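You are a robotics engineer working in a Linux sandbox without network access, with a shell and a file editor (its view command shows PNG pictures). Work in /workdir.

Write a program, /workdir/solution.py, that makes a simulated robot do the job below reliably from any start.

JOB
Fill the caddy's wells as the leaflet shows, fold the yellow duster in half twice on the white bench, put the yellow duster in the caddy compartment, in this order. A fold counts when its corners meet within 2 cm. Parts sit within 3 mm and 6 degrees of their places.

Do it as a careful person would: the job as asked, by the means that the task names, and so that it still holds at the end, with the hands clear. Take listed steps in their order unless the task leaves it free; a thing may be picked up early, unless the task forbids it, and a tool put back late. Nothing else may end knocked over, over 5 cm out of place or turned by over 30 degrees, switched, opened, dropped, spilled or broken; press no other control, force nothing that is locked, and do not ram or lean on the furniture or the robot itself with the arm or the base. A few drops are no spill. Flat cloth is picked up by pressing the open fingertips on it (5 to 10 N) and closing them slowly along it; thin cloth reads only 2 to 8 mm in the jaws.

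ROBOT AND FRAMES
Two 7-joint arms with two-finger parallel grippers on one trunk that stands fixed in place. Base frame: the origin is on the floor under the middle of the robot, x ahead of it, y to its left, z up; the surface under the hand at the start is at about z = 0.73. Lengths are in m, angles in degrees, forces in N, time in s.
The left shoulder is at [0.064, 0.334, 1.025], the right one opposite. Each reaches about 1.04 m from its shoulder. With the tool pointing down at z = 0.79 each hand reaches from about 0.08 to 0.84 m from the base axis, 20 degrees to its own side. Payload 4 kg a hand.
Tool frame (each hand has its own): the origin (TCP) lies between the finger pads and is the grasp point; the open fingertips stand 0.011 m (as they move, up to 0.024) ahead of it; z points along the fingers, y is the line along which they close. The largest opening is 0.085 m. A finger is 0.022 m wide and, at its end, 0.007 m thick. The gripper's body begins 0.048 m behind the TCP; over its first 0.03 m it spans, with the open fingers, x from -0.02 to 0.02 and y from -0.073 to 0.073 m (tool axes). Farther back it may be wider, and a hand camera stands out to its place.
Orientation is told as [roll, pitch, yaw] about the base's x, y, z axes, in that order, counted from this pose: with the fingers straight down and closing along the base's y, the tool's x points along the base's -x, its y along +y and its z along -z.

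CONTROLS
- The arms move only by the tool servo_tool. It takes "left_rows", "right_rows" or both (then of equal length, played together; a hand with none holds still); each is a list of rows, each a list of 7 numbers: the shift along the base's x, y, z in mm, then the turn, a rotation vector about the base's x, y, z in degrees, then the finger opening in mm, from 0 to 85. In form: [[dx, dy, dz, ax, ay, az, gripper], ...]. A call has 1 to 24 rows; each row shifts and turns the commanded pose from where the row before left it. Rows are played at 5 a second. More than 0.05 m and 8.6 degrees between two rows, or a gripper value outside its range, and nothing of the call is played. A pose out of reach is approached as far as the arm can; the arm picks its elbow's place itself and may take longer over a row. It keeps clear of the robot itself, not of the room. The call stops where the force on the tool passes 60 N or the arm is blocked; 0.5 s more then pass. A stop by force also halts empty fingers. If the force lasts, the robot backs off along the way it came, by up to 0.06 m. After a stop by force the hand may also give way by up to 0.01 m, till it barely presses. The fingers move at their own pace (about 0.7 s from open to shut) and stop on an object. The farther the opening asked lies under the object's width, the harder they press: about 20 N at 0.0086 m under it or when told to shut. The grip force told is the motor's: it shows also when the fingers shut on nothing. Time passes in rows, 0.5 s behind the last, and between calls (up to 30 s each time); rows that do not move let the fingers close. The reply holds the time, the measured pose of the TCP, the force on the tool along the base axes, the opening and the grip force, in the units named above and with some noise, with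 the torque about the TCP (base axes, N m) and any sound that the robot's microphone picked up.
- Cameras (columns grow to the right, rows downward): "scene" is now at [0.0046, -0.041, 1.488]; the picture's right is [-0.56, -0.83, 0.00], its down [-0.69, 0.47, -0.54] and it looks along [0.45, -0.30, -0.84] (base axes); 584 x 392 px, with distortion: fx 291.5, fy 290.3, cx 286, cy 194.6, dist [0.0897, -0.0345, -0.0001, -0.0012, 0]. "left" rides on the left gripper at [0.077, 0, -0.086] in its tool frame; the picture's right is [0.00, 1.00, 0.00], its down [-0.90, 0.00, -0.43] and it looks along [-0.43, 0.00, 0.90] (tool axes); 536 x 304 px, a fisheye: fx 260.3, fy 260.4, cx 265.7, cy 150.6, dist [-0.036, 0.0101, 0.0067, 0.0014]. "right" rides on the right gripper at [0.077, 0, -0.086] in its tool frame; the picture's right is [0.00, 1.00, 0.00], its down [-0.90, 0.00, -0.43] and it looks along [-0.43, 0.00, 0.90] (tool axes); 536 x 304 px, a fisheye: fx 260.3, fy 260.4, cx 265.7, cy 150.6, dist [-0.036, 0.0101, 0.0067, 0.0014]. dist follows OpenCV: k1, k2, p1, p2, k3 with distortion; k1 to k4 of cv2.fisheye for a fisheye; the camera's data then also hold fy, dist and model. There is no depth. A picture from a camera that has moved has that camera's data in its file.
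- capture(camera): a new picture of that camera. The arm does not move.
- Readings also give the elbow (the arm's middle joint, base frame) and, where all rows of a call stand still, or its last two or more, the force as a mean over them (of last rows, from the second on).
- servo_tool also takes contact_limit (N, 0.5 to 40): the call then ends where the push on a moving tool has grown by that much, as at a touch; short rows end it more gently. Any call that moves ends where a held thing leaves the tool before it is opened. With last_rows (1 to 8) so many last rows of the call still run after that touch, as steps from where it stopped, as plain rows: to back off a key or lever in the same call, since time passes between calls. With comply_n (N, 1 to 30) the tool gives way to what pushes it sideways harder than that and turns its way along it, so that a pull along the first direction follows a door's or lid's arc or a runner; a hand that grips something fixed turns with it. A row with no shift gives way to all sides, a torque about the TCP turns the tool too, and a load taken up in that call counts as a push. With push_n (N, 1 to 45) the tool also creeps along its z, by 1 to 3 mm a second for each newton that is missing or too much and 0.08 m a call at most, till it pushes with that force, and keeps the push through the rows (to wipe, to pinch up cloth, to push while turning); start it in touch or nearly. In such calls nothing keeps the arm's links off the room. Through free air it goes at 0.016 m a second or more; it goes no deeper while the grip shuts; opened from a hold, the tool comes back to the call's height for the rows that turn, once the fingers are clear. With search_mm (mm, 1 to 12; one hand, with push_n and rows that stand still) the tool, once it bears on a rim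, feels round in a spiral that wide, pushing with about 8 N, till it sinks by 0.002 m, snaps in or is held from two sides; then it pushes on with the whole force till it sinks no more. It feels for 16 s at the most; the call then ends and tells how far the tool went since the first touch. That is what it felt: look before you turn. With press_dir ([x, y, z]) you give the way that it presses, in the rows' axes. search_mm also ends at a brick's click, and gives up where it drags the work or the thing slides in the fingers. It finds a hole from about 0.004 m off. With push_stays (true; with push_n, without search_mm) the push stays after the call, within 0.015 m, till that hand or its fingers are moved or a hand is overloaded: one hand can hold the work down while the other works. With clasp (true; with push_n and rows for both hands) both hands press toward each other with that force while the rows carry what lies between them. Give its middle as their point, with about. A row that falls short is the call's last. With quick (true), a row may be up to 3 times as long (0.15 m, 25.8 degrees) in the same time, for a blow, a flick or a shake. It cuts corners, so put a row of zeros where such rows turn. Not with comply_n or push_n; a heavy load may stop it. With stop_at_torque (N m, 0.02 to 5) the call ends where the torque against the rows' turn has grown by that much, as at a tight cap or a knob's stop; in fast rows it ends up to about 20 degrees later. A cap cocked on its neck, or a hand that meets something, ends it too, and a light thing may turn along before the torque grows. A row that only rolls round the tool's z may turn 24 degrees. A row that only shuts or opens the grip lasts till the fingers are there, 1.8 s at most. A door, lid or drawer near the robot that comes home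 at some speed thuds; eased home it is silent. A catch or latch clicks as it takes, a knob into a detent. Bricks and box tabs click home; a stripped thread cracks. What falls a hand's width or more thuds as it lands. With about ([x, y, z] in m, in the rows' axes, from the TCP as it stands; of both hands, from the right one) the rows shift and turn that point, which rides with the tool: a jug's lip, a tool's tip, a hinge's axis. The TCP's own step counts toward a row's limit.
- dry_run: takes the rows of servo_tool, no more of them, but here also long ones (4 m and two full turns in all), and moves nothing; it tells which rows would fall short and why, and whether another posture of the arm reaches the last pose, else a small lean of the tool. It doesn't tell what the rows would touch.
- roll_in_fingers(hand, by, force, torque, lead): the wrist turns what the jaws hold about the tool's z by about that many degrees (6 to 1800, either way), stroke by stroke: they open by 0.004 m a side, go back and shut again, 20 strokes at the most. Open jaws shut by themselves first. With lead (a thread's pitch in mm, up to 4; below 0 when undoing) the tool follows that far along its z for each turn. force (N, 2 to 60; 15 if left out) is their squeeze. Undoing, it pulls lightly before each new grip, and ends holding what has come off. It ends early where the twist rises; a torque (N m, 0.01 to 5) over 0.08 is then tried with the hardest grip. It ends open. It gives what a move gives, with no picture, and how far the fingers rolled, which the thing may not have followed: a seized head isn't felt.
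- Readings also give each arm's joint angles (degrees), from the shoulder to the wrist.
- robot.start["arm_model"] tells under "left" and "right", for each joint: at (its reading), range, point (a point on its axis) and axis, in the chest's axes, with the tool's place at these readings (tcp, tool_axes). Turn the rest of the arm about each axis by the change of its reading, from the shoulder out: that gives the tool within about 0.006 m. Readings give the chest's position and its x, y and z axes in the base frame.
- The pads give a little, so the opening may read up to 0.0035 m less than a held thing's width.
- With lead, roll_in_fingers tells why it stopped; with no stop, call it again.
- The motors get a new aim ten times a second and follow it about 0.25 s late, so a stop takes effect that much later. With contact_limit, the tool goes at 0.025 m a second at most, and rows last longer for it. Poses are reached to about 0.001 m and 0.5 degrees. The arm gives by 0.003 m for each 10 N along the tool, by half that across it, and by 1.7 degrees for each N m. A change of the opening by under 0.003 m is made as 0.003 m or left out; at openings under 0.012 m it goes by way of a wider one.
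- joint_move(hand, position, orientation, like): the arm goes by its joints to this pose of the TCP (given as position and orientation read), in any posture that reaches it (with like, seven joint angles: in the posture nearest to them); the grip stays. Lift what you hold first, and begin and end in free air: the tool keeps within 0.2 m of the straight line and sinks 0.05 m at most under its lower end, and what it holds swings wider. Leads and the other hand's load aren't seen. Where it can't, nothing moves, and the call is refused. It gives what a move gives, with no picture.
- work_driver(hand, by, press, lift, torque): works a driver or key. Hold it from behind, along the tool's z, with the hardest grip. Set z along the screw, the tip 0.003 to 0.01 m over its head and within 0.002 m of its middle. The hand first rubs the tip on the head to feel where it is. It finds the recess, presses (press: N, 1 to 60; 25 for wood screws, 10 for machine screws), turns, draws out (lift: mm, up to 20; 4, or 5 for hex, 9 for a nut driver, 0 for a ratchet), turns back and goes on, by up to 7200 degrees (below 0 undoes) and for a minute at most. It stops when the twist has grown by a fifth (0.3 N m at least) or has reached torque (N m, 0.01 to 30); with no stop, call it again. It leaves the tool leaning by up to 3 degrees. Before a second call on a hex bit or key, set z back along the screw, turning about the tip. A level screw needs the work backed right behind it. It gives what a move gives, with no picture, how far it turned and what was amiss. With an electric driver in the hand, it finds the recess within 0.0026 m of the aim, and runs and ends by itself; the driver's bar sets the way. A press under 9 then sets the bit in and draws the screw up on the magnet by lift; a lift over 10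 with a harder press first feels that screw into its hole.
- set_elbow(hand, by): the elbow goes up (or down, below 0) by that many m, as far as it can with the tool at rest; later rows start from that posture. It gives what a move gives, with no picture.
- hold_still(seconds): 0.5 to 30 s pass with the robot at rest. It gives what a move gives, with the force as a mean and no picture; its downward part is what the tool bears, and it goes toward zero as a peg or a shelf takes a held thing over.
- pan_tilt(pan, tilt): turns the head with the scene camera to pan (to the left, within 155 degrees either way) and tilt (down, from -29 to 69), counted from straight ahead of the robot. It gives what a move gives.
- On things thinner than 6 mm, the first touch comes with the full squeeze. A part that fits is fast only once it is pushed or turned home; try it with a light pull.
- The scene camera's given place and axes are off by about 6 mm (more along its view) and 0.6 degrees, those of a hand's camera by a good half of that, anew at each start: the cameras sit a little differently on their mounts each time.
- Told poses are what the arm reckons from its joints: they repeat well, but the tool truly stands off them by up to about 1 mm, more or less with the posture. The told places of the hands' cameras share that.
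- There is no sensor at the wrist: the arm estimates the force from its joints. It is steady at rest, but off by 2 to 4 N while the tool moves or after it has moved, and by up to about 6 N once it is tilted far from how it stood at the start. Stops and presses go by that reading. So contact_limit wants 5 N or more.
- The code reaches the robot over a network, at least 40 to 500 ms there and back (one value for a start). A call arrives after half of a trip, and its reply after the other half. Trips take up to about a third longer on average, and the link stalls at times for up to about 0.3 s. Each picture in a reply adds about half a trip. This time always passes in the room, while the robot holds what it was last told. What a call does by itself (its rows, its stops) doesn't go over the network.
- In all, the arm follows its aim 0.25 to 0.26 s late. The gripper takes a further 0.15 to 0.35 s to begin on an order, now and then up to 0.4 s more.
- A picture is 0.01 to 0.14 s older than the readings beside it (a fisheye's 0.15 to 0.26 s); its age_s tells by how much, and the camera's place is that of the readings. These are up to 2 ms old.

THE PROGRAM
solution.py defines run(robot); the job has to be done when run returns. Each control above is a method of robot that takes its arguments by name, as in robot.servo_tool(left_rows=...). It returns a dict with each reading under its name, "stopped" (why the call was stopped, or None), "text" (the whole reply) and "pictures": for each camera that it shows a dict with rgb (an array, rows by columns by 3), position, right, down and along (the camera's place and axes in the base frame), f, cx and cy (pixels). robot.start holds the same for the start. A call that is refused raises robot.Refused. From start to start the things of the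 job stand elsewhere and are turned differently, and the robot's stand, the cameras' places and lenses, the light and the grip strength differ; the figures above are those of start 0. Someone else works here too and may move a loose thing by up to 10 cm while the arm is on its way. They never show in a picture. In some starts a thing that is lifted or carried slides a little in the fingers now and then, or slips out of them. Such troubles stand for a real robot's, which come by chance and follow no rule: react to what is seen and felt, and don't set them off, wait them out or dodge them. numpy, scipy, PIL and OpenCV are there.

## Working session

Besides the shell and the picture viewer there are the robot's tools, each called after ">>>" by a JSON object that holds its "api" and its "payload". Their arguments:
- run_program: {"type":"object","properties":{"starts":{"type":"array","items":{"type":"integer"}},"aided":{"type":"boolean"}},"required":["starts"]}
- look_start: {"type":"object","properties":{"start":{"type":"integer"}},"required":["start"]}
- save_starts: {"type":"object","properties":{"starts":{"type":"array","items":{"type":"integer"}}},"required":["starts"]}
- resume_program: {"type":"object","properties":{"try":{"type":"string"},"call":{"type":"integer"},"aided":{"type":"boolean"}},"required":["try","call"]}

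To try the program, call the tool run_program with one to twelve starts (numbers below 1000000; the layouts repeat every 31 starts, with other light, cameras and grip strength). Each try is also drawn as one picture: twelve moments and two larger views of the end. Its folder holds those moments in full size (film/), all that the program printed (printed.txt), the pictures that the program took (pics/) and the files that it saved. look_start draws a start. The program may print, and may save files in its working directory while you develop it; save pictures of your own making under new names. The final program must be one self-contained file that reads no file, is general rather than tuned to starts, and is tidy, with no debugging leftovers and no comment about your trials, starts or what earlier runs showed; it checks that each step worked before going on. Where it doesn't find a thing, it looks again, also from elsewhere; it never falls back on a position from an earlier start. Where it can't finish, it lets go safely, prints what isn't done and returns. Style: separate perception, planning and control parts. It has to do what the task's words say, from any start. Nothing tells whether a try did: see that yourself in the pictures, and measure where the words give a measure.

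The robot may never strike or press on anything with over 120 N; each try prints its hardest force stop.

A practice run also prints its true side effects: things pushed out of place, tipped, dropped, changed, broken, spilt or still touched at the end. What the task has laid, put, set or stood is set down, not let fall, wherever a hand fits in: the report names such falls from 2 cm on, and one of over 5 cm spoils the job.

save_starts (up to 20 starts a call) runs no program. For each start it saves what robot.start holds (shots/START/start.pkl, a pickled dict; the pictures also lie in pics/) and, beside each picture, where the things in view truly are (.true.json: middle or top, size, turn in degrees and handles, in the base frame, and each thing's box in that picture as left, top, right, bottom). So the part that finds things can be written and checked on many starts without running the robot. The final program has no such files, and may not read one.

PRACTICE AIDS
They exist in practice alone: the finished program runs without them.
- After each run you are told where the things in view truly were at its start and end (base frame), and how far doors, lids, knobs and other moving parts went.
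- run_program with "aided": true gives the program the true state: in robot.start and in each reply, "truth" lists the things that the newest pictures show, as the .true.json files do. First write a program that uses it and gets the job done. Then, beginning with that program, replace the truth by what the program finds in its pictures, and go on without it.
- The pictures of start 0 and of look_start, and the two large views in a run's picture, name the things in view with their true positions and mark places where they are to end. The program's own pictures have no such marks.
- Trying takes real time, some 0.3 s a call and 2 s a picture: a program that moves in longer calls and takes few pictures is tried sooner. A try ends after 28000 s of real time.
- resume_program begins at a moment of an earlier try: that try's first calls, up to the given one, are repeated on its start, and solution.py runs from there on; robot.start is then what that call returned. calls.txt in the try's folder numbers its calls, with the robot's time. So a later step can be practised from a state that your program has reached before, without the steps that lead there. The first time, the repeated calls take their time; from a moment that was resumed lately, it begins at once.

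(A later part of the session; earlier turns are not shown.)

```bash
cd /workdir && cat src/00* src/10* src/20* src/30* src/75*
```

```text
"""Fill the caddy's wells as the leaflet shows, fold the duster twice and stow it."""

import copy
import functools
import itertools
from collections import namedtuple

import cv2
import numpy as np
from scipy import ndimage, optimize
from scipy.spatial.transform import Rotation
# --------------------------------------------------------------------------------------
# Geometry
# --------------------------------------------------------------------------------------

UP = np.array([0.0, 0.0, 1.0])
Pose = namedtuple("Pose", "p R")


def unit(v):
    v = np.asarray(v, float)
    return v / np.maximum(np.linalg.norm(v, axis=-1, keepdims=True), 1e-12)


def length(v):
    return np.linalg.norm(v, axis=-1)


def level(point, height=0.0):
    """The same place at another height."""
    point = np.asarray(point, float)
    return np.concatenate([point[..., :2], np.full(point.shape[:-1] + (1,), height)], axis=-1)


def wrap(angle):
    return (angle + np.pi) % (2 * np.pi) - np.pi


def heading(v):
    return np.arctan2(v[1], v[0])


def along(angle):
    return np.stack([np.cos(angle), np.sin(angle), np.zeros_like(angle)], axis=-1)


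def turn(vector):
    return Rotation.from_rotvec(vector).as_matrix()


def turn_vector(R):
    return Rotation.from_matrix(R).as_rotvec()


def upright(x, y, z, yaw):
    return Pose(np.array([x, y, z], float), turn(UP * yaw))


def place(frame, local):
    """Points of a frame, told in the frame that it stands in."""
    return frame.p + np.asarray(local, float) @ frame.R.T


def local_to(frame, points):
    return (np.asarray(points, float) - frame.p) @ frame.R


def compose(outer, inner):
    return Pose(place(outer, inner.p), outer.R @ inner.R)


def inverse(frame):
    return Pose(-frame.p @ frame.R, frame.R.T)


def moved(pose, by):
    return Pose(pose.p + by, pose.R)


def lattice(*axes):
    """All points of a grid, the first axis running down the rows."""
    return np.stack(np.meshgrid(*map(np.atleast_1d, axes), indexing="ij"), axis=-1).squeeze()


def circle(centre, radius, count):
    """Points and tangents of a level circle, anticlockwise from above."""
    spokes = along(np.linspace(0, 2 * np.pi, count, endpoint=False))
    return centre + radius * spokes, np.cross(UP, spokes)


def segment(start, end, count):
    start, end = np.asarray(start, float), np.asarray(end, float)
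    shares = (np.arange(count)[:, None] + 0.5) / count
    return start + shares * (end - start), np.tile(unit(end - start), (count, 1))


def polygon(corners, count):
    return joined(segment(a, b, count) for a, b in zip(corners, np.roll(corners, -1, axis=0)))


def rectangle(x_range, y_range, z=0.0):
    (x0, x1), (y0, y1) = x_range, y_range
    return np.array([[x0, y0, z], [x1, y0, z], [x1, y1, z], [x0, y1, z]])


def within(frame, ranges, points, margin=0.0):
    """Which points lie over a rectangle of a frame, or within a margin of it."""
    local, (lows, highs) = local_to(frame, points)[..., :2], np.transpose(ranges)
    return np.all((local > lows - margin) & (local < highs + margin), axis=-1)


def joined(curves):
    return tuple(np.concatenate(column) for column in zip(*curves))
# --------------------------------------------------------------------------------------
# The robot's shape and reach
# --------------------------------------------------------------------------------------

HANDS = ("left", "right")
OTHER = {"left": "right", "right": "left"}
SHOULDER = {"left": np.array([0.06, 0.33, 1.025]), "right": np.array([0.06, -0.33, 1.025])}
ROBOT_PLATE, ROBOT_PLATE_TOP = ((-0.1, 0.17), (-0.465, 0.465)), 0.74
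WRIST_BACK = 0.31
STRETCH = (0.28, 0.703)
ROLL_LIMIT = np.radians(158)
WIDE_OPEN = 0.085
FINGER_HALF_WIDTH = 0.011
FINGER_THICKNESS = 0.007


def fingertip(opening):
    """How far the fingertips stand ahead of the TCP."""
    return np.sqrt(0.0575 ** 2 - (opening / 2 - 0.0057) ** 2) - 0.033


def hand_links(opening):
    """The hand as four-sided prisms in the tool frame, each as two faces of four corners."""
    y, z = opening / 2, fingertip(opening)
    swing = np.arcsin((y - 0.0057) / 0.0575)
    ky, kz = 0.0306 + 0.0317 * np.sin(swing + 1.0), -0.0835 + 0.0317 * np.cos(swing + 1.0)
    finger = [
        (0.011, [(y, z), (y + 0.007, z), (y + 0.007, z - 0.04), (y, z - 0.04)]),
        (0.008, [(y, z - 0.006), (y + 0.012, z - 0.006), (y + 0.017, z - 0.04), (y, z - 0.04)]),
        (0.014, [(y + 0.002, z - 0.038), (y + 0.029, z - 0.043), (y + 0.029, z - 0.058), (y + 0.002, z - 0.058)]),
        (0.014, [(y + 0.020, z - 0.055), (y + 0.031, z - 0.046), (ky + 0.008, kz + 0.003), (ky - 0.006, kz - 0.006)]),
        (0.020, [(y + 0.001, z - 0.039), (y + 0.014, z - 0.042), (0.024, -0.080), (0.005, -0.074)]),
    ]
    links = [[[(x, side * v, w) for v, w in section] for x in (-half, half)]
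             for half, section in finger for side in (-1, 1)]
    blocks = [((-0.038, 0.038), 0.043, -0.066), ((0.03, 0.105), 0.027, -0.06)]
    links += [[rectangle(xs, (-half, half), w) for w in (front, -0.13)] for xs, half, front in blocks]
    return np.array(links)


@functools.lru_cache(maxsize=None)
def hand_skin(opening):
    """Points on the hand and the wrist, close enough together that no part fits between them."""
    points = [circle(UP * z, 0.048, 18)[0] for z in np.arange(-0.13, -0.37, -0.03)]
    for one, other in hand_links(opening):
        for k in range(4):
            for a, b in ((one[k], one[k - 1]), (other[k], other[k - 1]), (one[k], other[k]), (one[k], other[k - 1])):
                points.append(np.linspace(a, b, int(length(b - a) / 0.011) + 2))
    return np.unique(np.concatenate(points).round(4), axis=0)


def tool_frame(side, tilt=0.0):
    """Fingers down with the camera toward `side`; a positive tilt (degrees) points them that way too."""
    x, tilt = unit(level(side)), np.radians(tilt)
    return np.column_stack([x * np.cos(tilt) + UP * np.sin(tilt), np.cross(x, UP),
                            x * np.sin(tilt) - UP * np.cos(tilt)])


def swing_and_twist(R):
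    """The turn that leans the tool out of the vertical, and the heading of its camera."""
    axis = np.cross(-UP, R[:, 2])
    swing = unit(axis) * np.arctan2(length(axis), -R[2, 2])
    return swing, heading(turn(-swing) @ R[:, 0])


def shoulder_to_wrist(hand, pose):
    return pose.p - WRIST_BACK * pose.R[:, 2] - SHOULDER[hand]


def wrist_roll(hand, pose):
    return wrap(swing_and_twist(pose.R)[1] - heading(shoulder_to_wrist(hand, pose)))


def in_reach(hand, pose):
    return STRETCH[0] <= length(shoulder_to_wrist(hand, pose)) <= STRETCH[1]


def can_take(hand, pose):
    return in_reach(hand, pose) and abs(wrist_roll(hand, pose)) < ROLL_LIMIT


def leaned_into_reach(hand, point, R, local=(0.0, 0.0, 0.0)):
    """The pose that puts a point of the tool on `point`, leaning from R no more than the reach asks."""
    pose = Pose(point - R @ local, R)
    arm = shoulder_to_wrist(hand, pose)
    axis = unit(np.cross(R[:, 2], arm)) * (1 if length(arm) > STRETCH[1] else -1)
    for lean in np.radians(np.arange(0.5, 60, 0.5)):
        if in_reach(hand, pose):
            break
        leaned = turn(axis * lean) @ R
        pose = Pose(point - leaned @ local, leaned)
    return pose
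# --------------------------------------------------------------------------------------
# The things of the job. Each has a frame with x toward its back, y to its left and z up.
# Colours are told as shares of the bench's white.
# --------------------------------------------------------------------------------------

BENCH_TOP = 0.73
BENCH_DEPTH, BENCH_WIDTH = 0.60, 0.73
BOARD_TOP = BENCH_TOP + 0.009
BOARD = ((-0.165, 0.165), (-0.13, 0.13))

CADDY_TOP = BOARD_TOP + 0.026
CADDY_FLOOR = CADDY_TOP - 0.020
CADDY_SIDE = 0.24
CADDY_TOP_FACE = ((-0.12, 0.12), (-0.12, 0.12))
COMPARTMENT = ((-0.1121, 0.0606), (-0.1123, 0.1123))
Well = namedtuple("Well", "centre radius")
WELLS = [Well(np.array([0.0921, y, 0.0]), radius) for y, radius in
         ((0.090, 0.0208), (0.038, 0.0158), (-0.010, 0.0158), (-0.054, 0.0138), (-0.096, 0.0118))]
WELL_DEPTH = 0.018
WOOD = (0.80, 0.62, 0.44)

LEAFLET_WIDTH, LEAFLET_HEIGHT, LEAFLET_LEAN = 0.42, 0.30, np.radians(28)
PLAN_SIDE, PLAN_CENTRE = 0.093, (-0.152, 0.067)
PLAN_BROWN = (0.60, 0.44, 0.29)

DUSTER_SIDE = 0.25
YELLOW = (0.88, 0.72, 0.23)

WHITE, CHARCOAL, STEEL, PURPLE = (0.9, 0.9, 0.9), (0.24, 0.24, 0.25), (0.62, 0.62, 0.6), (0.5, 0.33, 0.52)
ORANGE, BLUE, GREEN = (0.86, 0.45, 0.15), (0.22, 0.35, 0.62), (0.15, 0.29, 0.2)
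RED, BRISTLE = (0.5, 0.15, 0.15), (0.4, 0.32, 0.26)

# A part is round. Its frame stands on the middle of its foot, with the label toward -x.
# profile: (radius, height) from the foot up; bands: (up to this height, colour); label: (from, to, colour);
# waist: the height at which it is best taken when it lies.
Part = namedtuple("Part", "name profile bands label waist")
BOTTLE = ((0.0137, 0.0), (0.015, 0.001), (0.015, 0.0526), (0.0137, 0.0558), (0.0086, 0.0621), (0.0084, 0.0753))
POT = ((0.0185, 0.0), (0.02, 0.001), (0.02, 0.0314), (0.0207, 0.0317), (0.0207, 0.0416), (0.0191, 0.0436))
TUBE = ((0.013, 0.0), (0.0133, 0.068))
BRUSH = ((0.0105, 0.0), (0.011, 0.040), (0.0102, 0.047), (0.0136, 0.0643), (0.011, 0.0692))
PARTS = (
    Part("green wax pot", POT, ((0.032, GREEN), (1.0, CHARCOAL)), (0.010, 0.0256, WHITE), 0.034),
    Part("orange polish bottle", BOTTLE, ((1.0, ORANGE),), (0.022, 0.040, WHITE), 0.034),
    Part("blue polish bottle", BOTTLE, ((1.0, BLUE),), (0.022, 0.040, WHITE), 0.034),
    Part("white swab tube", TUBE, ((1.0, WHITE),), (0.0425, 0.045, PURPLE), 0.038),
    Part("red buffing brush", BRUSH, ((0.039, RED), (0.047, STEEL), (1.0, BRISTLE)), None, 0.029),
)
LABEL_ARC = np.radians(144)


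def height_of(part):
    return part.profile[-1][1]


def radius_of(part, height=None):
    """The part's radius at a height, or else its largest."""
    radii, heights = np.transpose(part.profile)
    return radii.max() if height is None else np.interp(height, heights, radii, left=0.0, right=0.0)


def stub_of(part, depth=WELL_DEPTH):
    """What shows of a part that stands this deep in a well."""
    return part._replace(profile=((radius_of(part, depth), depth), *(ring for ring in part.profile if ring[1] > depth)))


def middle_of(part, pose):
    return place(pose, UP * height_of(part) / 2)


def colour_of(part, height):
    return next(colour for top, colour in part.bands if height <= top)


@functools.lru_cache(maxsize=None)
def part_skin(part, spacing=0.0025):
    heights = np.linspace(part.profile[0][1], height_of(part), int(height_of(part) / spacing) + 1)
    rings = [(z, radius_of(part, z)) for z in heights]
    rings += [(z, r) for z in heights[[0, -1]] for r in np.arange(0, radius_of(part, z), spacing)]
    return np.concatenate([circle(UP * z, r, int(2 * np.pi * r / spacing) + 1)[0] for z, r in rings])


class Scene:
    """Where the things were last seen. `filled` lists the parts that stand in the wells, in the wells' order."""

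    def __init__(self, bench, caddy, leaflet):
        self.bench, self.caddy, self.leaflet = bench, caddy, leaflet
        self.board = None
        self.parts, self.filled = {}, []

    def missing(self):
        return [part for part in PARTS if part not in self.parts]

    def empty_wells(self):
        return range(len(self.filled), len(WELLS))

    def seat(self, index):
        """The pose of a part that stands in this well."""
        return Pose(level(place(self.caddy, WELLS[index].centre), CADDY_TOP - WELL_DEPTH), self.caddy.R)

    def move_caddy(self, caddy):
        self.caddy = caddy
        self.parts.update({part: self.seat(index) for index, part in enumerate(self.filled)})

    def bodies(self, without=()):
        """Points on what shows of each part."""
        return [place(pose, part_skin(stub_of(part) if part in self.filled else part, 0.008))
                for part, pose in self.parts.items() if part not in without]

    def ground(self, points, margin=0.0):
        """The height of the bench, the board or the caddy at these points, or within a margin of them."""
        height = np.where(True if self.board is None else within(self.board, BOARD, points, margin), BOARD_TOP, BENCH_TOP)
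        height = np.where(within(self.caddy, CADDY_TOP_FACE, points, margin), CADDY_TOP, height)
        return np.where(within(self.caddy, COMPARTMENT, points, -margin), CADDY_FLOOR, height)
# --------------------------------------------------------------------------------------
# Planning: handling the duster
# --------------------------------------------------------------------------------------

# A pinch gathers cloth between fingertips that press on it, `width` apart along `inward`. With `pin` 0 both
# close in on the anchor. With `pin` 1 one holds the cloth down at the anchor, while the other, `step` lower,
# slides in over the bench and pushes the edge of all layers up against it.
Pinch = namedtuple("Pinch", "anchor inward R width step pin")
RIDGE_INSET, RIDGE_WIDTH, RIDGE_TILT = 0.016, 0.036, 9
END_HOOK = 0.036
OVERSHOOT, END_STEP, SYNC, WIPES, WIPE_STEP = 0.003, 0.0012, True, (0.2,), -0.002
OVERHANG, GRIP_ASIDE, GRIP_DIP = 0.036, 0.0, 18
FACES_WIDTH, FACES_TOUCH = 0.05, UP * fingertip(0.0)
DRAG_WIDTH = 0.07
LOWEST_FINGER = BENCH_TOP + 0.004


def pinch_pose(pinch, opening=None, lift=0.0):
    """The tool's pose while the fingers are this far apart."""
    opening = pinch.width if opening is None else opening
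    R = turn(np.cross(pinch.inward, UP) * np.arctan(pinch.step / (opening + FINGER_THICKNESS))) @ pinch.R
    edge = -FINGER_HALF_WIDTH * np.sign(pinch.R[2, 0]) * (abs(pinch.R[2, 0]) > 0.03)
    touch = [edge, pinch.pin * np.sign(R[:, 1] @ pinch.inward) * opening / 2, fingertip(opening)]
    return Pose(pinch.anchor + UP * lift - R @ touch, R)


def tilt_of(pinch):
    return np.degrees(np.arcsin(pinch.R[2, 0]))


def low_terrain(scene):
    """The terrain for work with the fingertips on the bench."""
    return Terrain(scene, 0.008, -0.004)


def ridge_pinches(terrain, frame):
    """By hand, the pinch at its end of the flat duster's middle line; None if one can't be made."""
    pinches = {}
    for hand, side in zip(HANDS, (1, -1)):
        anchor = place(frame, [0.0, side * (DUSTER_SIDE / 2 - RIDGE_INSET), 0.001])
        options = (Pinch(anchor, frame.R[:, 0], tool_frame(-frame.R[:, 1], tilt), RIDGE_WIDTH, 0.0, 0) for tilt in range(RIDGE_TILT, 40))
        pinches[hand] = next((pinch for pinch in options if can_take(hand, pinch_pose(pinch))), None)
        if pinches[hand] is None or terrain.lift(pinch_pose(pinches[hand]), hand_skin(RIDGE_WIDTH)) > 0:
            return None
    return pinches


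def spot_cost(scene, terrain, frame):
    """How ill a place suits the first fold."""
    rim = place(frame, polygon(rectangle(*np.outer([1, 1], [-0.5, 0.5])) * DUSTER_SIDE, 8)[0])
    x, y, _ = local_to(scene.bench, rim).T
    if x.min() < -BENCH_DEPTH / 2 - 0.003 or y.min() < -BENCH_WIDTH / 2 or scene.ground(rim, 0.004).max() > BENCH_TOP:
        return np.inf
    pinches = ridge_pinches(terrain, frame)
    return sum(map(tilt_of, pinches.values())) if pinches else np.inf


def folding_spot(scene, frame):
    """Where the flat duster, turned as it is, is best pinched by both hands."""
    terrain = low_terrain(scene)
    points = place(scene.bench, lattice(np.arange(-0.17, -0.09, 0.01), np.arange(-0.23, -0.07, 0.01), 0.0).reshape(-1, 3))
    costs = np.array([spot_cost(scene, terrain, Pose(point, frame.R)) for point in points]).reshape(8, -1)
    costs = np.minimum(ndimage.maximum_filter(costs, 3), costs + 8).ravel() + 20 * length(points - frame.p)
    return Pose(points[np.argmin(costs)], frame.R) if np.isfinite(costs.min()) else None


def drag_pinch(scene, hand, start, by):
    """The open fingertips on the duster, side by side and ahead of its middle, for drawing it along; or None."""
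    terrain, anchor = low_terrain(scene), level(start + 0.07 * unit(by), BENCH_TOP + 0.001)
    options = [(tilt + 25 * abs(np.cross(along(angle), unit(by))[2]) + 10 * (sign < 0), angle, sign * tilt)
               for angle in HEADINGS for tilt in range(0, 45, 3) for sign in (1, -1)]
    for _, angle, tilt in sorted(options):
        pinch = Pinch(anchor, along(angle + np.pi / 2), tool_frame(along(angle), tilt), DRAG_WIDTH, 0.0, 0)
        poses = [moved(pinch_pose(pinch), share * by) for share in (0.0, 0.5, 1.0)]
        if all(can_take(hand, pose) and terrain.lift(pose, hand_skin(DRAG_WIDTH)) < 0 for pose in poses):
            return pinch
    return None


def edge_pinches(scene, hand, anchor, inward, width, step):
    """The ways to pinch up an edge of the duster, the most upright first."""
    terrain, found = low_terrain(scene), []
    for side in np.outer([1, -1], np.cross(UP, inward)):
        options = (Pinch(anchor, inward, tool_frame(side, tilt), width, step, 1) for tilt in sorted(range(-35, 51), key=abs))
        found += itertools.islice((pinch for pinch in options if can_take(hand, pinch_pose(pinch))
                                   and terrain.lift(pinch_pose(pinch), hand_skin(width)) < 0), 1)
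    return sorted(found, key=lambda pinch: abs(tilt_of(pinch)) + 6 * abs(wrist_roll(hand, pinch_pose(pinch))))


def leaning(R, direction, degrees):
    """The tool's axes with the wrist swung toward a direction."""
    return turn(np.cross(UP, direction) * np.radians(degrees)) @ R


def carrying(touches, stations, step=0.012, floor=LOWEST_FINGER):
    """Rows that take the pinched cloth through stations. By hand: where the cloth is in the tool frame, and
    for each station where it is to be, with the tool's axes."""
    ways = {hand: [] for hand in touches}
    for k in range(1, len(next(iter(stations.values())))):
        legs = {hand: (way[k - 1], way[k].p - way[k - 1].p, turn_vector(way[k].R @ way[k - 1].R.T)) for hand, way in stations.items()}
        count = int(max(max(length(shift) / step, length(by) / 0.07) for _, shift, by in legs.values())) + 1
        for hand, (start, shift, by) in legs.items():
            for share in np.arange(1, count + 1) / count:
                pose = leaned_into_reach(hand, start.p + shift * share, turn(by * share) @ start.R, touches[hand])
                ways[hand].append(moved(pose, UP * max(floor - place(pose, hand_skin(0.02))[:, 2].min(), 0.0)))
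    return ways


def strip_middle(scene, y):
    """How far to the left the middle of the halved duster is laid: near y, with room for the hand at both ends."""
    spots = lattice(np.arange(-0.28, -0.12, 0.01), np.arange(-0.2, 0.1, 0.005), 0.0)
    taken = spots[scene.ground(place(scene.bench, spots)) > BENCH_TOP]
    plate = local_to(scene.bench, rectangle(*ROBOT_PLATE, BENCH_TOP))
    past_plate = plate[plate[:, 0] > -BENCH_DEPTH / 2 - 0.1, 1].min(initial=0.0) - 0.04
    return max(min(y, taken[:, 1].min(initial=0.1) - 0.175, past_plate), -0.21)


def ridge_ways(scene, held):
    """Ways for both hands to lift the duster by its middle line, so that its halves hang together, and to lay it down.

    The first ones draw it onto the bench over the near edge, with the hands leaning more and more away from the robot.
    """
    ahead, left = scene.bench.R.T[:2]
    middle, across = (held["left"].p + held["right"].p) / 2, held["left"].p - held["right"].p
    square = turn(UP * wrap(heading(left) - heading(across)))
    y = strip_middle(scene, local_to(scene.bench, middle)[1])
    over_edge = ((-0.335, 0.10), (-0.335, 0.05), (-0.26, 0.04), (-0.19, 0.015), (-0.155, 0.006))
    on_top = ((-0.27, 0.13), (-0.19, 0.085), (-0.07, 0.006))
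    for stops, leans in ((over_edge, (0, 0)), (over_edge, (15, 0)), (over_edge, (25, 0)), (over_edge, (25, 15)),
                         (over_edge, (35, 25)), (on_top, (15, 15)), (on_top, (30, 15))):
        stations = {}
        for hand, side, lean in zip(HANDS, (1, -1), leans):
            out = side * (length(across) / 2 + 0.002)
            stations[hand] = [held[hand], moved(held[hand], UP * stops[0][1])] + [
                Pose(place(scene.bench, [x, y + out, z + 0.001]), leaning(square @ held[hand].R, ahead, lean)) for x, z in stops]
        wrists = [pose.p - WRIST_BACK * pose.R[:, 2] for pose in stations["left"][2:]]
        if length(level(wrists - SHOULDER["right"])).min() > 0.21:
            yield stations


def over_way(held, corners):
    """Stations for the pinched left end of the strip, up and over like a page of a book."""
    direction = unit(corners[0] - corners[3])
    span = corners[0] - corners[3] - (2 * END_HOOK - OVERSHOOT) * direction
    lean = 15 - np.degrees(np.arctan2(-held.R[:, 2] @ direction, -held.R[2, 2]))
    arch = ((0, 0, 0), (0.05, 0.25, 0), (0.25, 0.8, 0.25), (0.5, 1, 0.6), (0.75, 0.72, 0.9), (0.92, 0.32, 1), (1, 0, 1))
    return [Pose(held.p + span * share + UP * (0.45 * rise * length(span) + 0.012 * share), leaning(held.R, direction, lean * turned))
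            for share, rise, turned in arch]


def edge_push(scene, hand, frame):
    """The open fingertips side by side behind the folded duster, to push it toward the robot; or None."""
    terrain, anchor = low_terrain(scene), place(frame, [QUARTERED.depth / 2 + 0.024, 0.0, 0.0])
    options = (Pinch(anchor, frame.R[:, 1], tool_frame(side * frame.R[:, 0], tilt), DRAG_WIDTH, 0.0, 0)
               for tilt in sorted(range(-35, 36), key=abs) for side in (1, -1))
    return next((pinch for pinch in options if all(
        can_take(hand, pose) and terrain.lift(pose, hand_skin(DRAG_WIDTH)) < 0
        for pose in (pinch_pose(pinch), moved(pinch_pose(pinch), -0.1 * frame.R[:, 0])))), None)


def by_faces(point, forward, dip, side):
    """A station for jaws that hold the duster's near side by its faces. It leaves them toward `forward`, dipping by
    so many degrees; the camera is to the left (`side` 1) or the right (-1)."""
    return Pose(point, leaning(tool_frame(side * np.cross(UP, forward)), -forward, 90 - dip))


def fits_at_edge(scene, pose):
    """Whether the open hand, low in front of the bench, is clear of the robot's plate and the table beside the bench."""
    points = place(pose, hand_skin(FACES_WIDTH))
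    beside = local_to(scene.bench, points)[:, 1] < 0.01 - BENCH_WIDTH / 2
    over_plate = within(upright(0, 0, 0, 0), ROBOT_PLATE, points, 0.015)
    return bool(np.all(points[:, 2] > np.where(over_plate, ROBOT_PLATE_TOP + 0.025, np.where(beside, BENCH_TOP + 0.012, 0.0))))


def lifting_ways(scene, frame):
    """Ways to take the folded duster where it stands out over the bench's near edge, and to raise it till it hangs."""
    y = local_to(scene.bench, place(frame, [-0.03, GRIP_ASIDE, 0.0]))[1]
    point = place(scene.bench, [-BENCH_DEPTH / 2 - 0.006, y, 0.003])
    for side, dip, askew in itertools.product((-1, 1), (GRIP_DIP, GRIP_DIP + 10), (0, 12)):
        forward = turn(UP * np.radians(askew)) @ frame.R[:, 0]
        stops = ((0.0, 0.0, dip), (0.0, 0.025, dip + 8), (0.012, 0.06, 52), (0.04, 0.095, 75), (0.07, 0.13, 90))
        way = [by_faces(point + x * forward + z * UP, forward, angle, side) for x, z, angle in stops]
        if fits_at_edge(scene, moved(way[0], -way[0].R @ FACES_TOUCH)):
            yield way, frame.R[:, 0] @ way[-1].R


def stowing_ways(scene, hand, start, front):
    """Ways to hang the duster into the compartment and lay it down there, each with its cost, the gentlest first.
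    `front` tells in the tool frame which way its upper face is turned."""
    terrain, high, options = Terrain(scene, 0.005, 0.001), CADDY_FLOOR + 0.19, []
    for quarter, dip, twist in itertools.product(range(4), (42, 50, 60, 72), (-1, 0, 1)):
        forward = along(heading(scene.caddy.R[:, 0]) + quarter * np.pi / 2)
        by = wrap(heading(forward) - heading(start.R @ front)) + 2 * np.pi * twist
        room = 0.02 * (quarter % 2)
        middle = place(scene.caddy, rectangle(*COMPARTMENT).mean(axis=0) - [room / 2, 0.0, 0.0])
        stops = ((0.06 + room, 0.105, 1.0), (0.035 + room, 0.088, 0.65), (room / 2 - 0.005, 0.055, 0.25), (-0.024, 0.025, 0.05), (-0.03, 0.011, 0.0))
        ends = level(start.p, high), level(middle + stops[0][0] * forward, high)
        way = [start] + [Pose(ends[0] + (ends[1] - ends[0]) * share, turn(UP * by * share) @ start.R) for share in np.linspace(0, 1, 5)]
        way += [Pose(level(middle + s * forward, CADDY_FLOOR + z), leaning(way[5].R, -forward, (90 - dip) * (1 - steep))) for s, z, steep in stops]
        if abs(by) < 4:
            options.append((dip + 2 * abs(by) - 400 * room, way))
    for cost, way in sorted(options, key=lambda option: option[0]):
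        poses = carrying({hand: FACES_TOUCH}, {hand: way}, 0.025, 0.0)[hand]
        if length(turn_vector(poses[-1].R @ way[-1].R.T)) < 0.15 and is_free(terrain, hand, poses):
            yield cost, way


def is_free(terrain, hand, way):
    """Whether the hand can pass through these poses without meeting something or overturning its wrist."""
    rolls = [wrist_roll(hand, pose) for pose in way]
    return (max(map(abs, rolls)) < ROLL_LIMIT and abs(np.diff(rolls)).max() < 1
            and all(terrain.lift(pose, hand_skin(0.008)) <= 0 for pose in way[::-2]))
```

```bash
cd /workdir && cat src/80* src/82* src/57* src/70*
```

```text
# --------------------------------------------------------------------------------------
# Control: the arms and their cameras
# --------------------------------------------------------------------------------------

MOST_ROWS = 24
DOWN = [0.0, 0.0, -1.0]


class Setback(Exception):
    """A step did not work; the message tells which."""


class Rig:
    """Both arms, with what they read and what they were last told."""

    def __init__(self, robot):
        self.robot = robot
        self._read(robot.start)
        self.aim = dict(self.pose)
        self.opening = {hand: min(self.width(hand), WIDE_OPEN) for hand in HANDS}
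        self.mount = {hand: np.zeros(6) for hand in HANDS}
        self.at_rest = True

    def _read(self, reply):
        self.reply = reply
        self.pose = {hand: Pose(np.array(reply[hand + "_position"]),
                                Rotation.from_euler("xyz", reply[hand + "_orientation"], degrees=True).as_matrix()
                                * [-1.0, 1.0, -1.0]) for hand in HANDS}

    def width(self, hand):
        return self.reply[hand + "_gripper_width"]

    def force(self, hand):
        return np.array(self.reply[hand + "_ft_force"])

    def last_joint(self, hand):
        return np.radians(self.reply[hand + "_joint angles"][6]) * (-1 if hand == "left" else 1)

    def wait(self, seconds=0.5):
        self._read(self.robot.hold_still(seconds=seconds))

    def turn_head(self, pan, tilt):
        self._read(self.robot.pan_tilt(pan=pan, tilt=tilt))
        self.wait()

    def rest(self):
        """Waits until neither the arms nor the fingers move."""
        for _ in range(6):
            if self.at_rest:
                break
            before = {hand: (self.pose[hand], self.width(hand)) for hand in HANDS}
            self.wait()
            self.at_rest = all(length(self.pose[hand].p - pose.p) < 0.0008 and abs(self.width(hand) - width) < 0.0005
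                               and length(turn_vector(self.pose[hand].R @ pose.R.T)) < 0.006
                               for hand, (pose, width) in before.items())

    def settle(self, *hands):
        """In free air: takes the poses reached as the ones to go on from."""
        self.rest()
        self.aim.update({hand: self.pose[hand] for hand in hands})

    def view_of(self, camera, picture):
        if camera not in HANDS:
            return View(picture)
        return View(picture, self.pose[camera], self.width(camera), self.mount[camera])

    def look(self, camera):
        self.rest()
        return self.view_of(camera, self.robot.capture(camera=camera)["pictures"][camera])

    def _rows(self, hand, track):
        lasts = [self.aim[hand]] + [pose for pose, _ in track]
        return [np.r_[(pose.p - last.p) * 1000, np.degrees(turn_vector(pose.R @ last.R.T)), opening * 1000].tolist()
                for last, (pose, opening) in zip(lasts, track)]

    def _astray(self, hands):
        return any(length(self.pose[hand].p - self.aim[hand].p) > 0.009
                   or length(turn_vector(self.pose[hand].R @ self.aim[hand].R.T)) > 0.08 for hand in hands)

    def play(self, tracks, **options):
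        """Plays lists of (pose, opening) by hand, and tells why they were stopped, if they were."""
        for first in range(0, max(map(len, tracks.values())), MOST_ROWS):
            piece = {hand: (track + track[-1:] * MOST_ROWS * 4)[first:min(first + MOST_ROWS, max(map(len, tracks.values())))]
                     for hand, track in tracks.items()}
            self._read(self.robot.servo_tool(**{hand + "_rows": self._rows(hand, piece[hand]) for hand in piece}, **options))
            self.at_rest = False
            for hand in piece:
                self.aim[hand], self.opening[hand] = piece[hand][-1]
            stopped = self.reply["stopped"]
            if not stopped and "push_n" not in options and self._astray(tracks):
                self.rest()
                stopped = "the arm fell short" if self._astray(tracks) else None
            if stopped:
                self.aim.update({hand: self.pose[hand] for hand in tracks})
                return stopped
        return None

    def follow(self, ways, opening=None, **options):
        """Plays lists of poses by hand, with one more row at the end for the arm to catch up."""
        return self.play({hand: [(pose, self.opening[hand] if opening is None else opening) for pose in way + way[-1:]]
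                          for hand, way in ways.items()}, **options)

    def move(self, goals, step=ROW_SHIFT, opening=None, **options):
        """Straight to nearby poses."""
        return self.follow({hand: in_rows([self.aim[hand], goal], step) for hand, goal in goals.items()}, opening, **options)

    def shift(self, hands, by, step=ROW_SHIFT, **options):
        return self.move({hand: moved(self.aim[hand], by) for hand in hands}, step, **options)

    def grip(self, hands, opening, rows=2, **options):
        return self.play({hand: [(self.aim[hand], opening)] * rows for hand in hands}, **options)

    def press(self, hands, force, rows=2, **options):
        """Creeps straight down until the tools push with this force, and goes on from where they end."""
        self.play({hand: [(self.aim[hand], self.opening[hand])] * rows for hand in hands}, push_n=force, press_dir=DOWN, **options)
        self.aim.update({hand: self.pose[hand] for hand in hands})

    def corrected(self, hand, goal):
        """The aim for a nearby pose, allowing for what the arm at rest now misses its aim by."""
        aim, pose = self.aim[hand], self.pose[hand]
        return Pose(goal.p + aim.p - pose.p, goal.R @ pose.R.T @ aim.R)

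    def would_reach(self, ways):
        """Whether the robot expects to follow these lists of poses from where it stands."""
        count = max(map(len, ways.values()))
        picks = np.unique(np.linspace(0, count - 1, MOST_ROWS).round().astype(int))
        rows = {hand + "_rows": self._rows(hand, [(way[min(k, len(way) - 1)], self.opening[hand]) for k in picks])
                for hand, way in ways.items()}
        return not any("would fall short" in key for key in self.robot.dry_run(**rows))
# --------------------------------------------------------------------------------------
# Control: getting about the bench and looking at it
# --------------------------------------------------------------------------------------

LOOK_HEIGHT = 0.92
SURVEY = ((0.02, 0.02), (0.02, 0.17), (0.12, 0.31), (0.0, 0.32), (-0.13, 0.32))
WIDER_SURVEY = ((-0.2, 0.15), (-0.15, 0.0), (-0.17, -0.2), (0.0, -0.2), (-0.05, 0.15), (0.2, 0.32), (-0.2, 0.32))


class Bench:
    """The robot at the bench: what it knows of the scene, and the moves that keep clear of it."""

    def __init__(self, robot):
        self.rig = Rig(robot)
        self.scene = None
        self.calibrated, self.parked = set(), set()
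        self.hand = None

    def find_scene(self):
        """Finds the bench, the caddy and the leaflet, turning the head if the first pictures don't show them."""
        views = [self.rig.view_of(camera, picture) for camera, picture in self.rig.robot.start["pictures"].items()]
        for pan, tilt in ((0, 55), (40, 55), (-40, 55), (20, 68), (-20, 68), (None, None)):
            bench = find_bench(views)
            things = bench and (find_caddy(views, bench), find_leaflet(views, bench))
            if things and None not in things:
                self.scene = Scene(bench, *things)
                return
            if pan is not None:
                self.rig.turn_head(pan, tilt)
                views.append(self.rig.look("scene"))
        raise Setback("the bench, the caddy and the leaflet were not all found")

    def way(self, hand, start, goal, joint, load=None):
        """Rows from start to goal. `load` is a held part with its pose in the tool frame."""
        skin = hand_skin(round(self.rig.opening[hand], 3) if load is None else opening_for(load[0], 0.0))
        if load is not None:
            skin = np.vstack([skin, place(load[1], part_skin(load[0], 0.008))])
        return route(Terrain(self.scene, TRAVEL_MARGIN, TRAVEL_MARGIN, load and load[0]), hand, start, goal, skin, joint)

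    def travel(self, hand, goal, opening=None, load=None):
        rig = self.rig
        if opening is not None and abs(opening - rig.opening[hand]) > 0.001:
            rig.grip([hand], opening)
        rows = self.way(hand, rig.aim[hand], goal, rig.last_joint(hand), load)
        self.parked.discard(hand)
        stopped = "no free way" if rows is None else rig.follow({hand: rows})
        if stopped:
            raise Setback(f"the {hand} hand did not get there: {stopped}")

    def park(self, hand):
        if hand not in self.parked:
            self.travel(hand, parking(hand, self.scene.bench))
            self.parked.add(hand)

    def use(self, hand):
        """Makes room for a hand, and the first time finds how its camera sits."""
        self.park(OTHER[hand])
        self.hand = hand
        if hand not in self.calibrated:
            self.calibrate(hand)

    def calibrate(self, hand):
        rig, scene = self.rig, self.scene
        point = level(place(scene.caddy, [0.06, 0.0, 0.0]), 0.87)
        rolls = np.radians([135, 45, -45, -135]) * (1 if wrist_roll(hand, rig.aim[hand]) > 0 else -1)
        views = []
        for roll in rolls:
            side = along(heading(point - SHOULDER[hand]) + roll)
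            self.travel(hand, leaned_into_reach(hand, point, tool_frame(side)), WIDE_OPEN)
            views.append(rig.look(hand).without(scene.bodies()))
        caddy, fit = calibrate(views, scene.caddy, scene.empty_wells())
        if share_found(fit) < 0.5:
            caddy, fit = calibrate(views, find_caddy(views, scene.bench) or caddy, scene.empty_wells())
        if share_found(fit) < 0.5:
            raise Setback("the caddy was not found from close by")
        scene.move_caddy(caddy)
        rig.mount[hand] = fit.values[4:]
        self.calibrated.add(hand)
        return [view.mounted(rig.mount[hand]) for view in views]

    def follow_caddy(self, view):
        """Brings the caddy's pose up to date from a hand's view, with the head's help if it has been moved.

        Tells how far it stood from where it was last seen.
        """
        scene, before = self.scene, self.scene.caddy
        caddy, fit = refine_caddy([view.without(scene.bodies())], before, scene.empty_wells())
        if share_found(fit) < 0.5:
            scene.move_caddy(find_caddy([view, self.rig.look("scene")], scene.bench, before) or before)
            caddy, fit = refine_caddy([view.without(scene.bodies())], scene.caddy, scene.empty_wells(), (12, 8, 5, 3, 2, 2))
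        scene.move_caddy(caddy if share_found(fit) >= 0.5 else before)
        if share_found(fit) < 0.5:
            raise Setback("the caddy was not found")
        return length(place(caddy, rectangle(*CADDY_TOP_FACE)) - place(before, rectangle(*CADDY_TOP_FACE))).max()

    def look_over(self, point, height=LOOK_HEIGHT, local=(0.0, 0.0, 0.0)):
        """A view with a point of the tool over a point, and with the camera to the left or the right if that can be."""
        hand, now = self.hand, self.rig.aim[self.hand]
        terrain = Terrain(self.scene, TRAVEL_MARGIN, TRAVEL_MARGIN)

        def cost(pose):
            roll = wrist_roll(hand, pose)
            return (abs(roll - wrist_roll(hand, now)) * 0.3 + 10 * (abs(roll) > ROLL_LIMIT) + 4 * length(swing_and_twist(pose.R)[0])
                    + 30 * max(terrain.lift(pose, hand_skin(WIDE_OPEN)), 0) + abs(pose.R[:, 0] @ self.scene.bench.R[:, 0]))

        pose = min((leaned_into_reach(hand, level(point, height), tool_frame(along(angle)), local) for angle in HEADINGS[::2]), key=cost)
        lift = max(terrain.lift(pose, hand_skin(WIDE_OPEN)), 0)
        if lift < 0.15:
            self.travel(hand, leaned_into_reach(hand, pose.p + UP * lift, pose.R), WIDE_OPEN)
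        return self.rig.look(hand)

    def nearer_hand(self, point):
        return min(HANDS, key=lambda hand: abs(length(level(point - SHOULDER[hand])) - 0.4))

    def survey(self):
        """Looks the bench over, and tells the order of the parts that the leaflet shows."""
        scene = self.scene
        self.hand = self.nearer_hand(place(scene.bench, [0.0, 0.12, 0.0]))
        self.park(OTHER[self.hand])
        views = self.calibrate(self.hand)
        order = None
        for back, side in ((0.04, 0.0), (0.07, 0.06), (0.07, -0.06), (0.12, 0.0)):
            views.append(self.look_over(place(scene.leaflet, [-back, PLAN_CENTRE[0] + side, 0.0]), 0.91))
            scene.leaflet = find_leaflet(views, scene.bench) or scene.leaflet
            order = read_plan(views, scene.leaflet)
            if order:
                break
        else:
            raise Setback("the leaflet could not be read")
        views += [self.look_over(place(scene.bench, [*stop, 0.0])) for stop in SURVEY]
        scene.bench = refine_bench(views, scene.bench)
        scene.board = find_board(views, scene.bench, scene.caddy)
        self.search(views)
        return order

    def search(self, views, first=()):
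        """Looks for the parts whose places aren't known, from these points first and then all over the bench."""
        scene = self.scene
        stops = [*first, *(place(scene.bench, [*stop, 0.0]) for stop in (SURVEY if len(first) else ()) + WIDER_SURVEY)]
        while True:
            if len(views) > 1:
                find_parts(views, scene, scene.missing())
            if not scene.missing():
                return
            if not stops:
                raise Setback("not found: " + ", ".join(part.name for part in scene.missing()))
            views.append(self.look_over(stops.pop(0)))

    def look_again(self, part):
        """Forgets where a part was, and looks for it, first round that place."""
        last = self.scene.parts.pop(part).p
        ahead, left = self.scene.bench.R.T[:2]
        self.search([], [last + 0.05 * left, last - 0.05 * left, last - 0.06 * ahead])
# --------------------------------------------------------------------------------------
# Perception: the duster
# --------------------------------------------------------------------------------------

DIAGONALS = rectangle((-1.0, 1.0), (-1.0, 1.0))
# The duster at one stage of folding: its depth and width, and the height of its top.
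Stage = namedtuple("Stage", "depth width top")
FLAT = Stage(DUSTER_SIDE, DUSTER_SIDE, BENCH_TOP + 0.001)
HALVED = Stage(0.118, DUSTER_SIDE, BENCH_TOP + 0.002)
QUARTERED = Stage(0.120, 0.125, BENCH_TOP + 0.004)
STOWED = QUARTERED._replace(top=CADDY_FLOOR + 0.004)
# corners: near right, far right, far left, near left; shown: which of them were in plain view, not inferred;
# area: which cells of the bench's grid are yellow (1), are not (0) or were not seen (nan).
Sheet = namedtuple("Sheet", "corners shown area")


def yellowness(view):
    return np.clip(likeness(view.colour, YELLOW, 0.9) * 3 - 0.25, 0, 1)


def bench_grid(scene):
    return Grid(scene.bench, (-0.34, 0.2), (-0.4, 0.4), 0.00125)


def yellow_area(views, scene, stage):
    """The largest yellow patch, seen from above."""
    hiding = scene.bodies() + [caddy_box(scene.caddy)] * (stage is not STOWED)
    yellow = bench_grid(scene).paint([view.without(hiding) for view in views], map(yellowness, views), stage.top, np.nan)
    patches = cv2.morphologyEx((yellow > 0.5).astype(np.uint8), cv2.MORPH_OPEN, np.ones((2, 2), np.uint8), anchor=(0, 0))
    groups, _ = ndimage.label(cv2.dilate(patches, np.ones((21, 21), np.uint8)))
    largest = np.argmax(np.bincount((groups * patches).ravel(), minlength=2)[1:]) + 1
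    return np.where(np.isnan(yellow), np.nan, ndimage.binary_fill_holes((groups == largest) & (yellow > 0.5)))


def corner_of(grid, area, direction, among=True):
    """The yellow that lies farthest in a direction, and whether all around it was seen."""
    reach = np.where((area == 1) & among, grid.points @ unit(direction), -np.inf)
    corner = grid.points[reach >= reach.max() - 0.0012].mean(axis=0) + 0.003 * unit(direction)
    return level(corner, BENCH_TOP), not np.isnan(area[length(grid.points - corner) < 0.008]).any()


def find_duster(views, scene, stage):
    """The duster as these views show it; None if they show next to nothing of it."""
    grid, area = bench_grid(scene), yellow_area(views, scene, stage)
    if np.nansum(area) * grid.cell ** 2 < 0.003:
        return None
    _, _, angle = cv2.minAreaRect(grid.local[area == 1][:, :2].astype(np.float32))
    axes = grid.frame.R @ turn(UP * wrap(4 * np.radians(angle)) / 4)
    corners, shown = map(np.array, zip(*(corner_of(grid, area, axes @ diagonal) for diagonal in DIAGONALS)))
    if shown.sum() >= 2:
        model = DIAGONALS * [stage.depth / 2, stage.width / 2, 0.0]
        model, middle = model - model[shown].mean(axis=0), corners[shown].mean(axis=0)
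        yaw = np.arctan2(np.cross(model, corners - middle)[shown, 2].sum(), np.sum((model * (corners - middle))[shown]))
        corners[~shown] = place(upright(*middle, yaw), model)[~shown]
    return Sheet(corners, shown, area)


def frame_of(corners):
    """The frame in the middle of four corners."""
    left = corners[2] + corners[3] - corners[0] - corners[1]
    return upright(*corners.mean(axis=0), heading(left) - np.pi / 2)


def lies_as_before(sheet, before):
    """Whether the duster is where it was, in all that was seen both times."""
    differ, common = (cv2.erode(cells.astype(np.uint8), np.ones((4, 4), np.uint8)).sum()
                      for cells in (abs(sheet.area - before.area) == 1, sheet.area + before.area == 2))
    return differ < 0.02 * common


def size_errors(sheet, stage):
    """By how much the right, far, left and near sides are longer than they should be."""
    return length(sheet.corners - np.roll(sheet.corners, -1, axis=0)) - [stage.depth, stage.width] * 2


def yellow_reach(view, starts, direction, most):
    """How far the yellow reaches from these points on the bench along a direction; nan if the view doesn't show it."""
    steps = np.arange(0, most, 0.0005)
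    yellow, shown = view.sample(yellowness(view), starts[:, None] + steps[:, None] * direction)
    last = np.argmax(np.cumsum((yellow - 0.5) * shown, axis=1), axis=1)
    clear = [steps[k] for k, row in zip(last, shown) if 4 <= k < len(steps) - 5 and row[k - 4:k + 5].all()]
    return np.median(clear) if len(clear) > 1 else np.nan


def flanks(view, anchor, inward):
    """How far the duster reaches to either side of a pinch on its middle line."""
    starts = anchor + np.outer(np.linspace(-0.008, 0.012, 7), inward)
    return np.array([0.06 + yellow_reach(view, starts + 0.06 * side, side, 0.09) for side in np.outer([1, -1], np.cross(inward, UP))])
# --------------------------------------------------------------------------------------
# Planning: free space and routes
# --------------------------------------------------------------------------------------

ROW_SHIFT, ROW_TURN = 0.04, np.radians(8)
TRAVEL_MARGIN = 0.012


class Terrain:
    """How high everything on and around the bench stands, with a margin beside and over each thing."""

    def __init__(self, scene, margin, headroom, without=None):
        self.grid = Grid(scene.bench, (-0.5, 0.35), (-0.5, 0.5), 0.002)
        self.margin = margin
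        self.height = scene.ground(self.grid.points, margin) + headroom
        x, y, _ = np.moveaxis(local_to(scene.leaflet, self.grid.points), -1, 0)
        slope = BENCH_TOP + (x + margin + 0.004) / np.tan(LEAFLET_LEAN)
        self._raise((y < LEAFLET_WIDTH / 2 + margin + 0.004), np.minimum(slope, BENCH_TOP + LEAFLET_HEIGHT))
        self._raise(self.grid.local[..., 0] > BENCH_DEPTH / 2 - 0.02 - margin, 3.0)
        for part, pose in scene.parts.items():
            if part is not without:
                self._add_part(part, pose)
        if scene.missing():
            self._raise(True, CADDY_FLOOR + max(map(height_of, PARTS)) + headroom)

    def _raise(self, where, height):
        self.height = np.maximum(self.height, np.where(where, height, 0.0))

    def _add_part(self, part, pose):
        points = place(pose, part_skin(part, 0.0015))
        tops = np.zeros(self.grid.shape, np.float32)
        np.maximum.at(tops, self.grid.cells(points), points[:, 2] + self.margin)
        size = 2 * max(round(self.margin / self.grid.cell), 1) + 1
        self._raise(True, cv2.dilate(tops, cv2.getStructuringElement(cv2.MORPH_ELLIPSE, (size, size))))

    def lift(self, pose, skin):
        """How far these points of a tool at this pose must rise to be clear; below 0 if they are."""
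        points = place(pose, skin)
        return float(np.max(self.height[self.grid.cells(points)] - points[:, 2]))


def turning(hand, start, goal, joint):
    """The tool's axes from share 0 to share 1 of a move, the way round that spares the last joint."""
    (swing, twist), (end_swing, end_twist) = swing_and_twist(start.R), swing_and_twist(goal.R)
    roll = joint + wrap(wrist_roll(hand, start) - joint)
    bearing = wrap(heading(shoulder_to_wrist(hand, goal)) - heading(shoulder_to_wrist(hand, start)))
    by = wrist_roll(hand, goal) - roll + bearing
    if abs(wrap(by)) < 0.4:
        by = wrap(by)
    return (lambda share: turn(swing + (end_swing - swing) * share) @ tool_frame(along(twist + by * share)),
            np.hypot(length(end_swing - swing), by))


def in_rows(poses, step=ROW_SHIFT):
    """The way through these nearby poses, after the first, cut into rows."""
    rows = []
    for a, b in zip(poses, poses[1:]):
        by = turn_vector(b.R @ a.R.T)
        count = int(max(length(b.p - a.p) / step, length(by) / ROW_TURN) / 1.04) + 1
        rows += [Pose(a.p + (b.p - a.p) * share, turn(by * share) @ a.R) for share in np.arange(1, count + 1) / count]
    return rows


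def route(terrain, hand, start, goal, skin, joint):
    """Up, across and down from start to goal, as low and as directly as the terrain allows."""
    axes, angle = turning(hand, start, goal, joint)
    inward = -terrain.grid.frame.R[:, 0]
    aside = np.cross(UP, unit(level(goal.p - start.p) + 1e-6))
    middle = (start.p + goal.p) / 2
    options = []
    for via in [middle, middle + 0.07 * aside, middle - 0.07 * aside, middle + 0.2 * inward,
                start.p + 0.12 * inward, goal.p + 0.12 * inward, start.p + 0.25 * inward, goal.p + 0.25 * inward]:
        marks = np.cumsum([0.0, length(via - start.p) + 1e-6, length(goal.p - via) + 1e-6])
        count = int(max(marks[2] / ROW_SHIFT, angle / ROW_TURN)) + 1
        shares = np.linspace(0, 1, 2 * count + 1)
        points = np.column_stack([np.interp(shares * marks[2], marks, xs) for xs in zip(start.p, via, goal.p)])
        poses = [leaned_into_reach(hand, point, axes(share)) for point, share in zip(points, shares)]
        lifts = ndimage.maximum_filter1d([max(terrain.lift(pose, skin), 0.0) for pose in poses], 5)
        options.append((0.01 * count + 0.2 * marks[2] + 4 * lifts.max(), lifts[::2], poses[::2]))
        if lifts.max() <= max(lifts[0], lifts[-1]) < 0.1:
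            break
    _, lifts, poses = min(options, key=lambda option: option[0])
    if lifts.max() > 0.35:
        return None
    across = [leaned_into_reach(hand, pose.p + UP * lift, pose.R) for pose, lift in zip(poses, lifts)]
    rise = [start] + [moved(start, UP * lifts[0])] * (2 if lifts[0] > 0.002 else 0)
    fall = [moved(goal, UP * lifts[-1])] * (2 if lifts[-1] > 0.002 else 0) + [goal]
    return in_rows(rise + across[1:-1] + fall)


def parking(hand, bench):
    """A pose out to the hand's own side, well away from the wall behind the bench."""
    side = 1 if hand == "left" else -1
    for bearing in np.radians(np.arange(70, -30, -10)) * side:
        point = level(SHOULDER[hand] + 0.33 * along(bearing), 1.0)
        if local_to(bench, point)[0] < 0.06:
            break
    return Pose(point, tool_frame(along(bearing - side * 1.4)))
```

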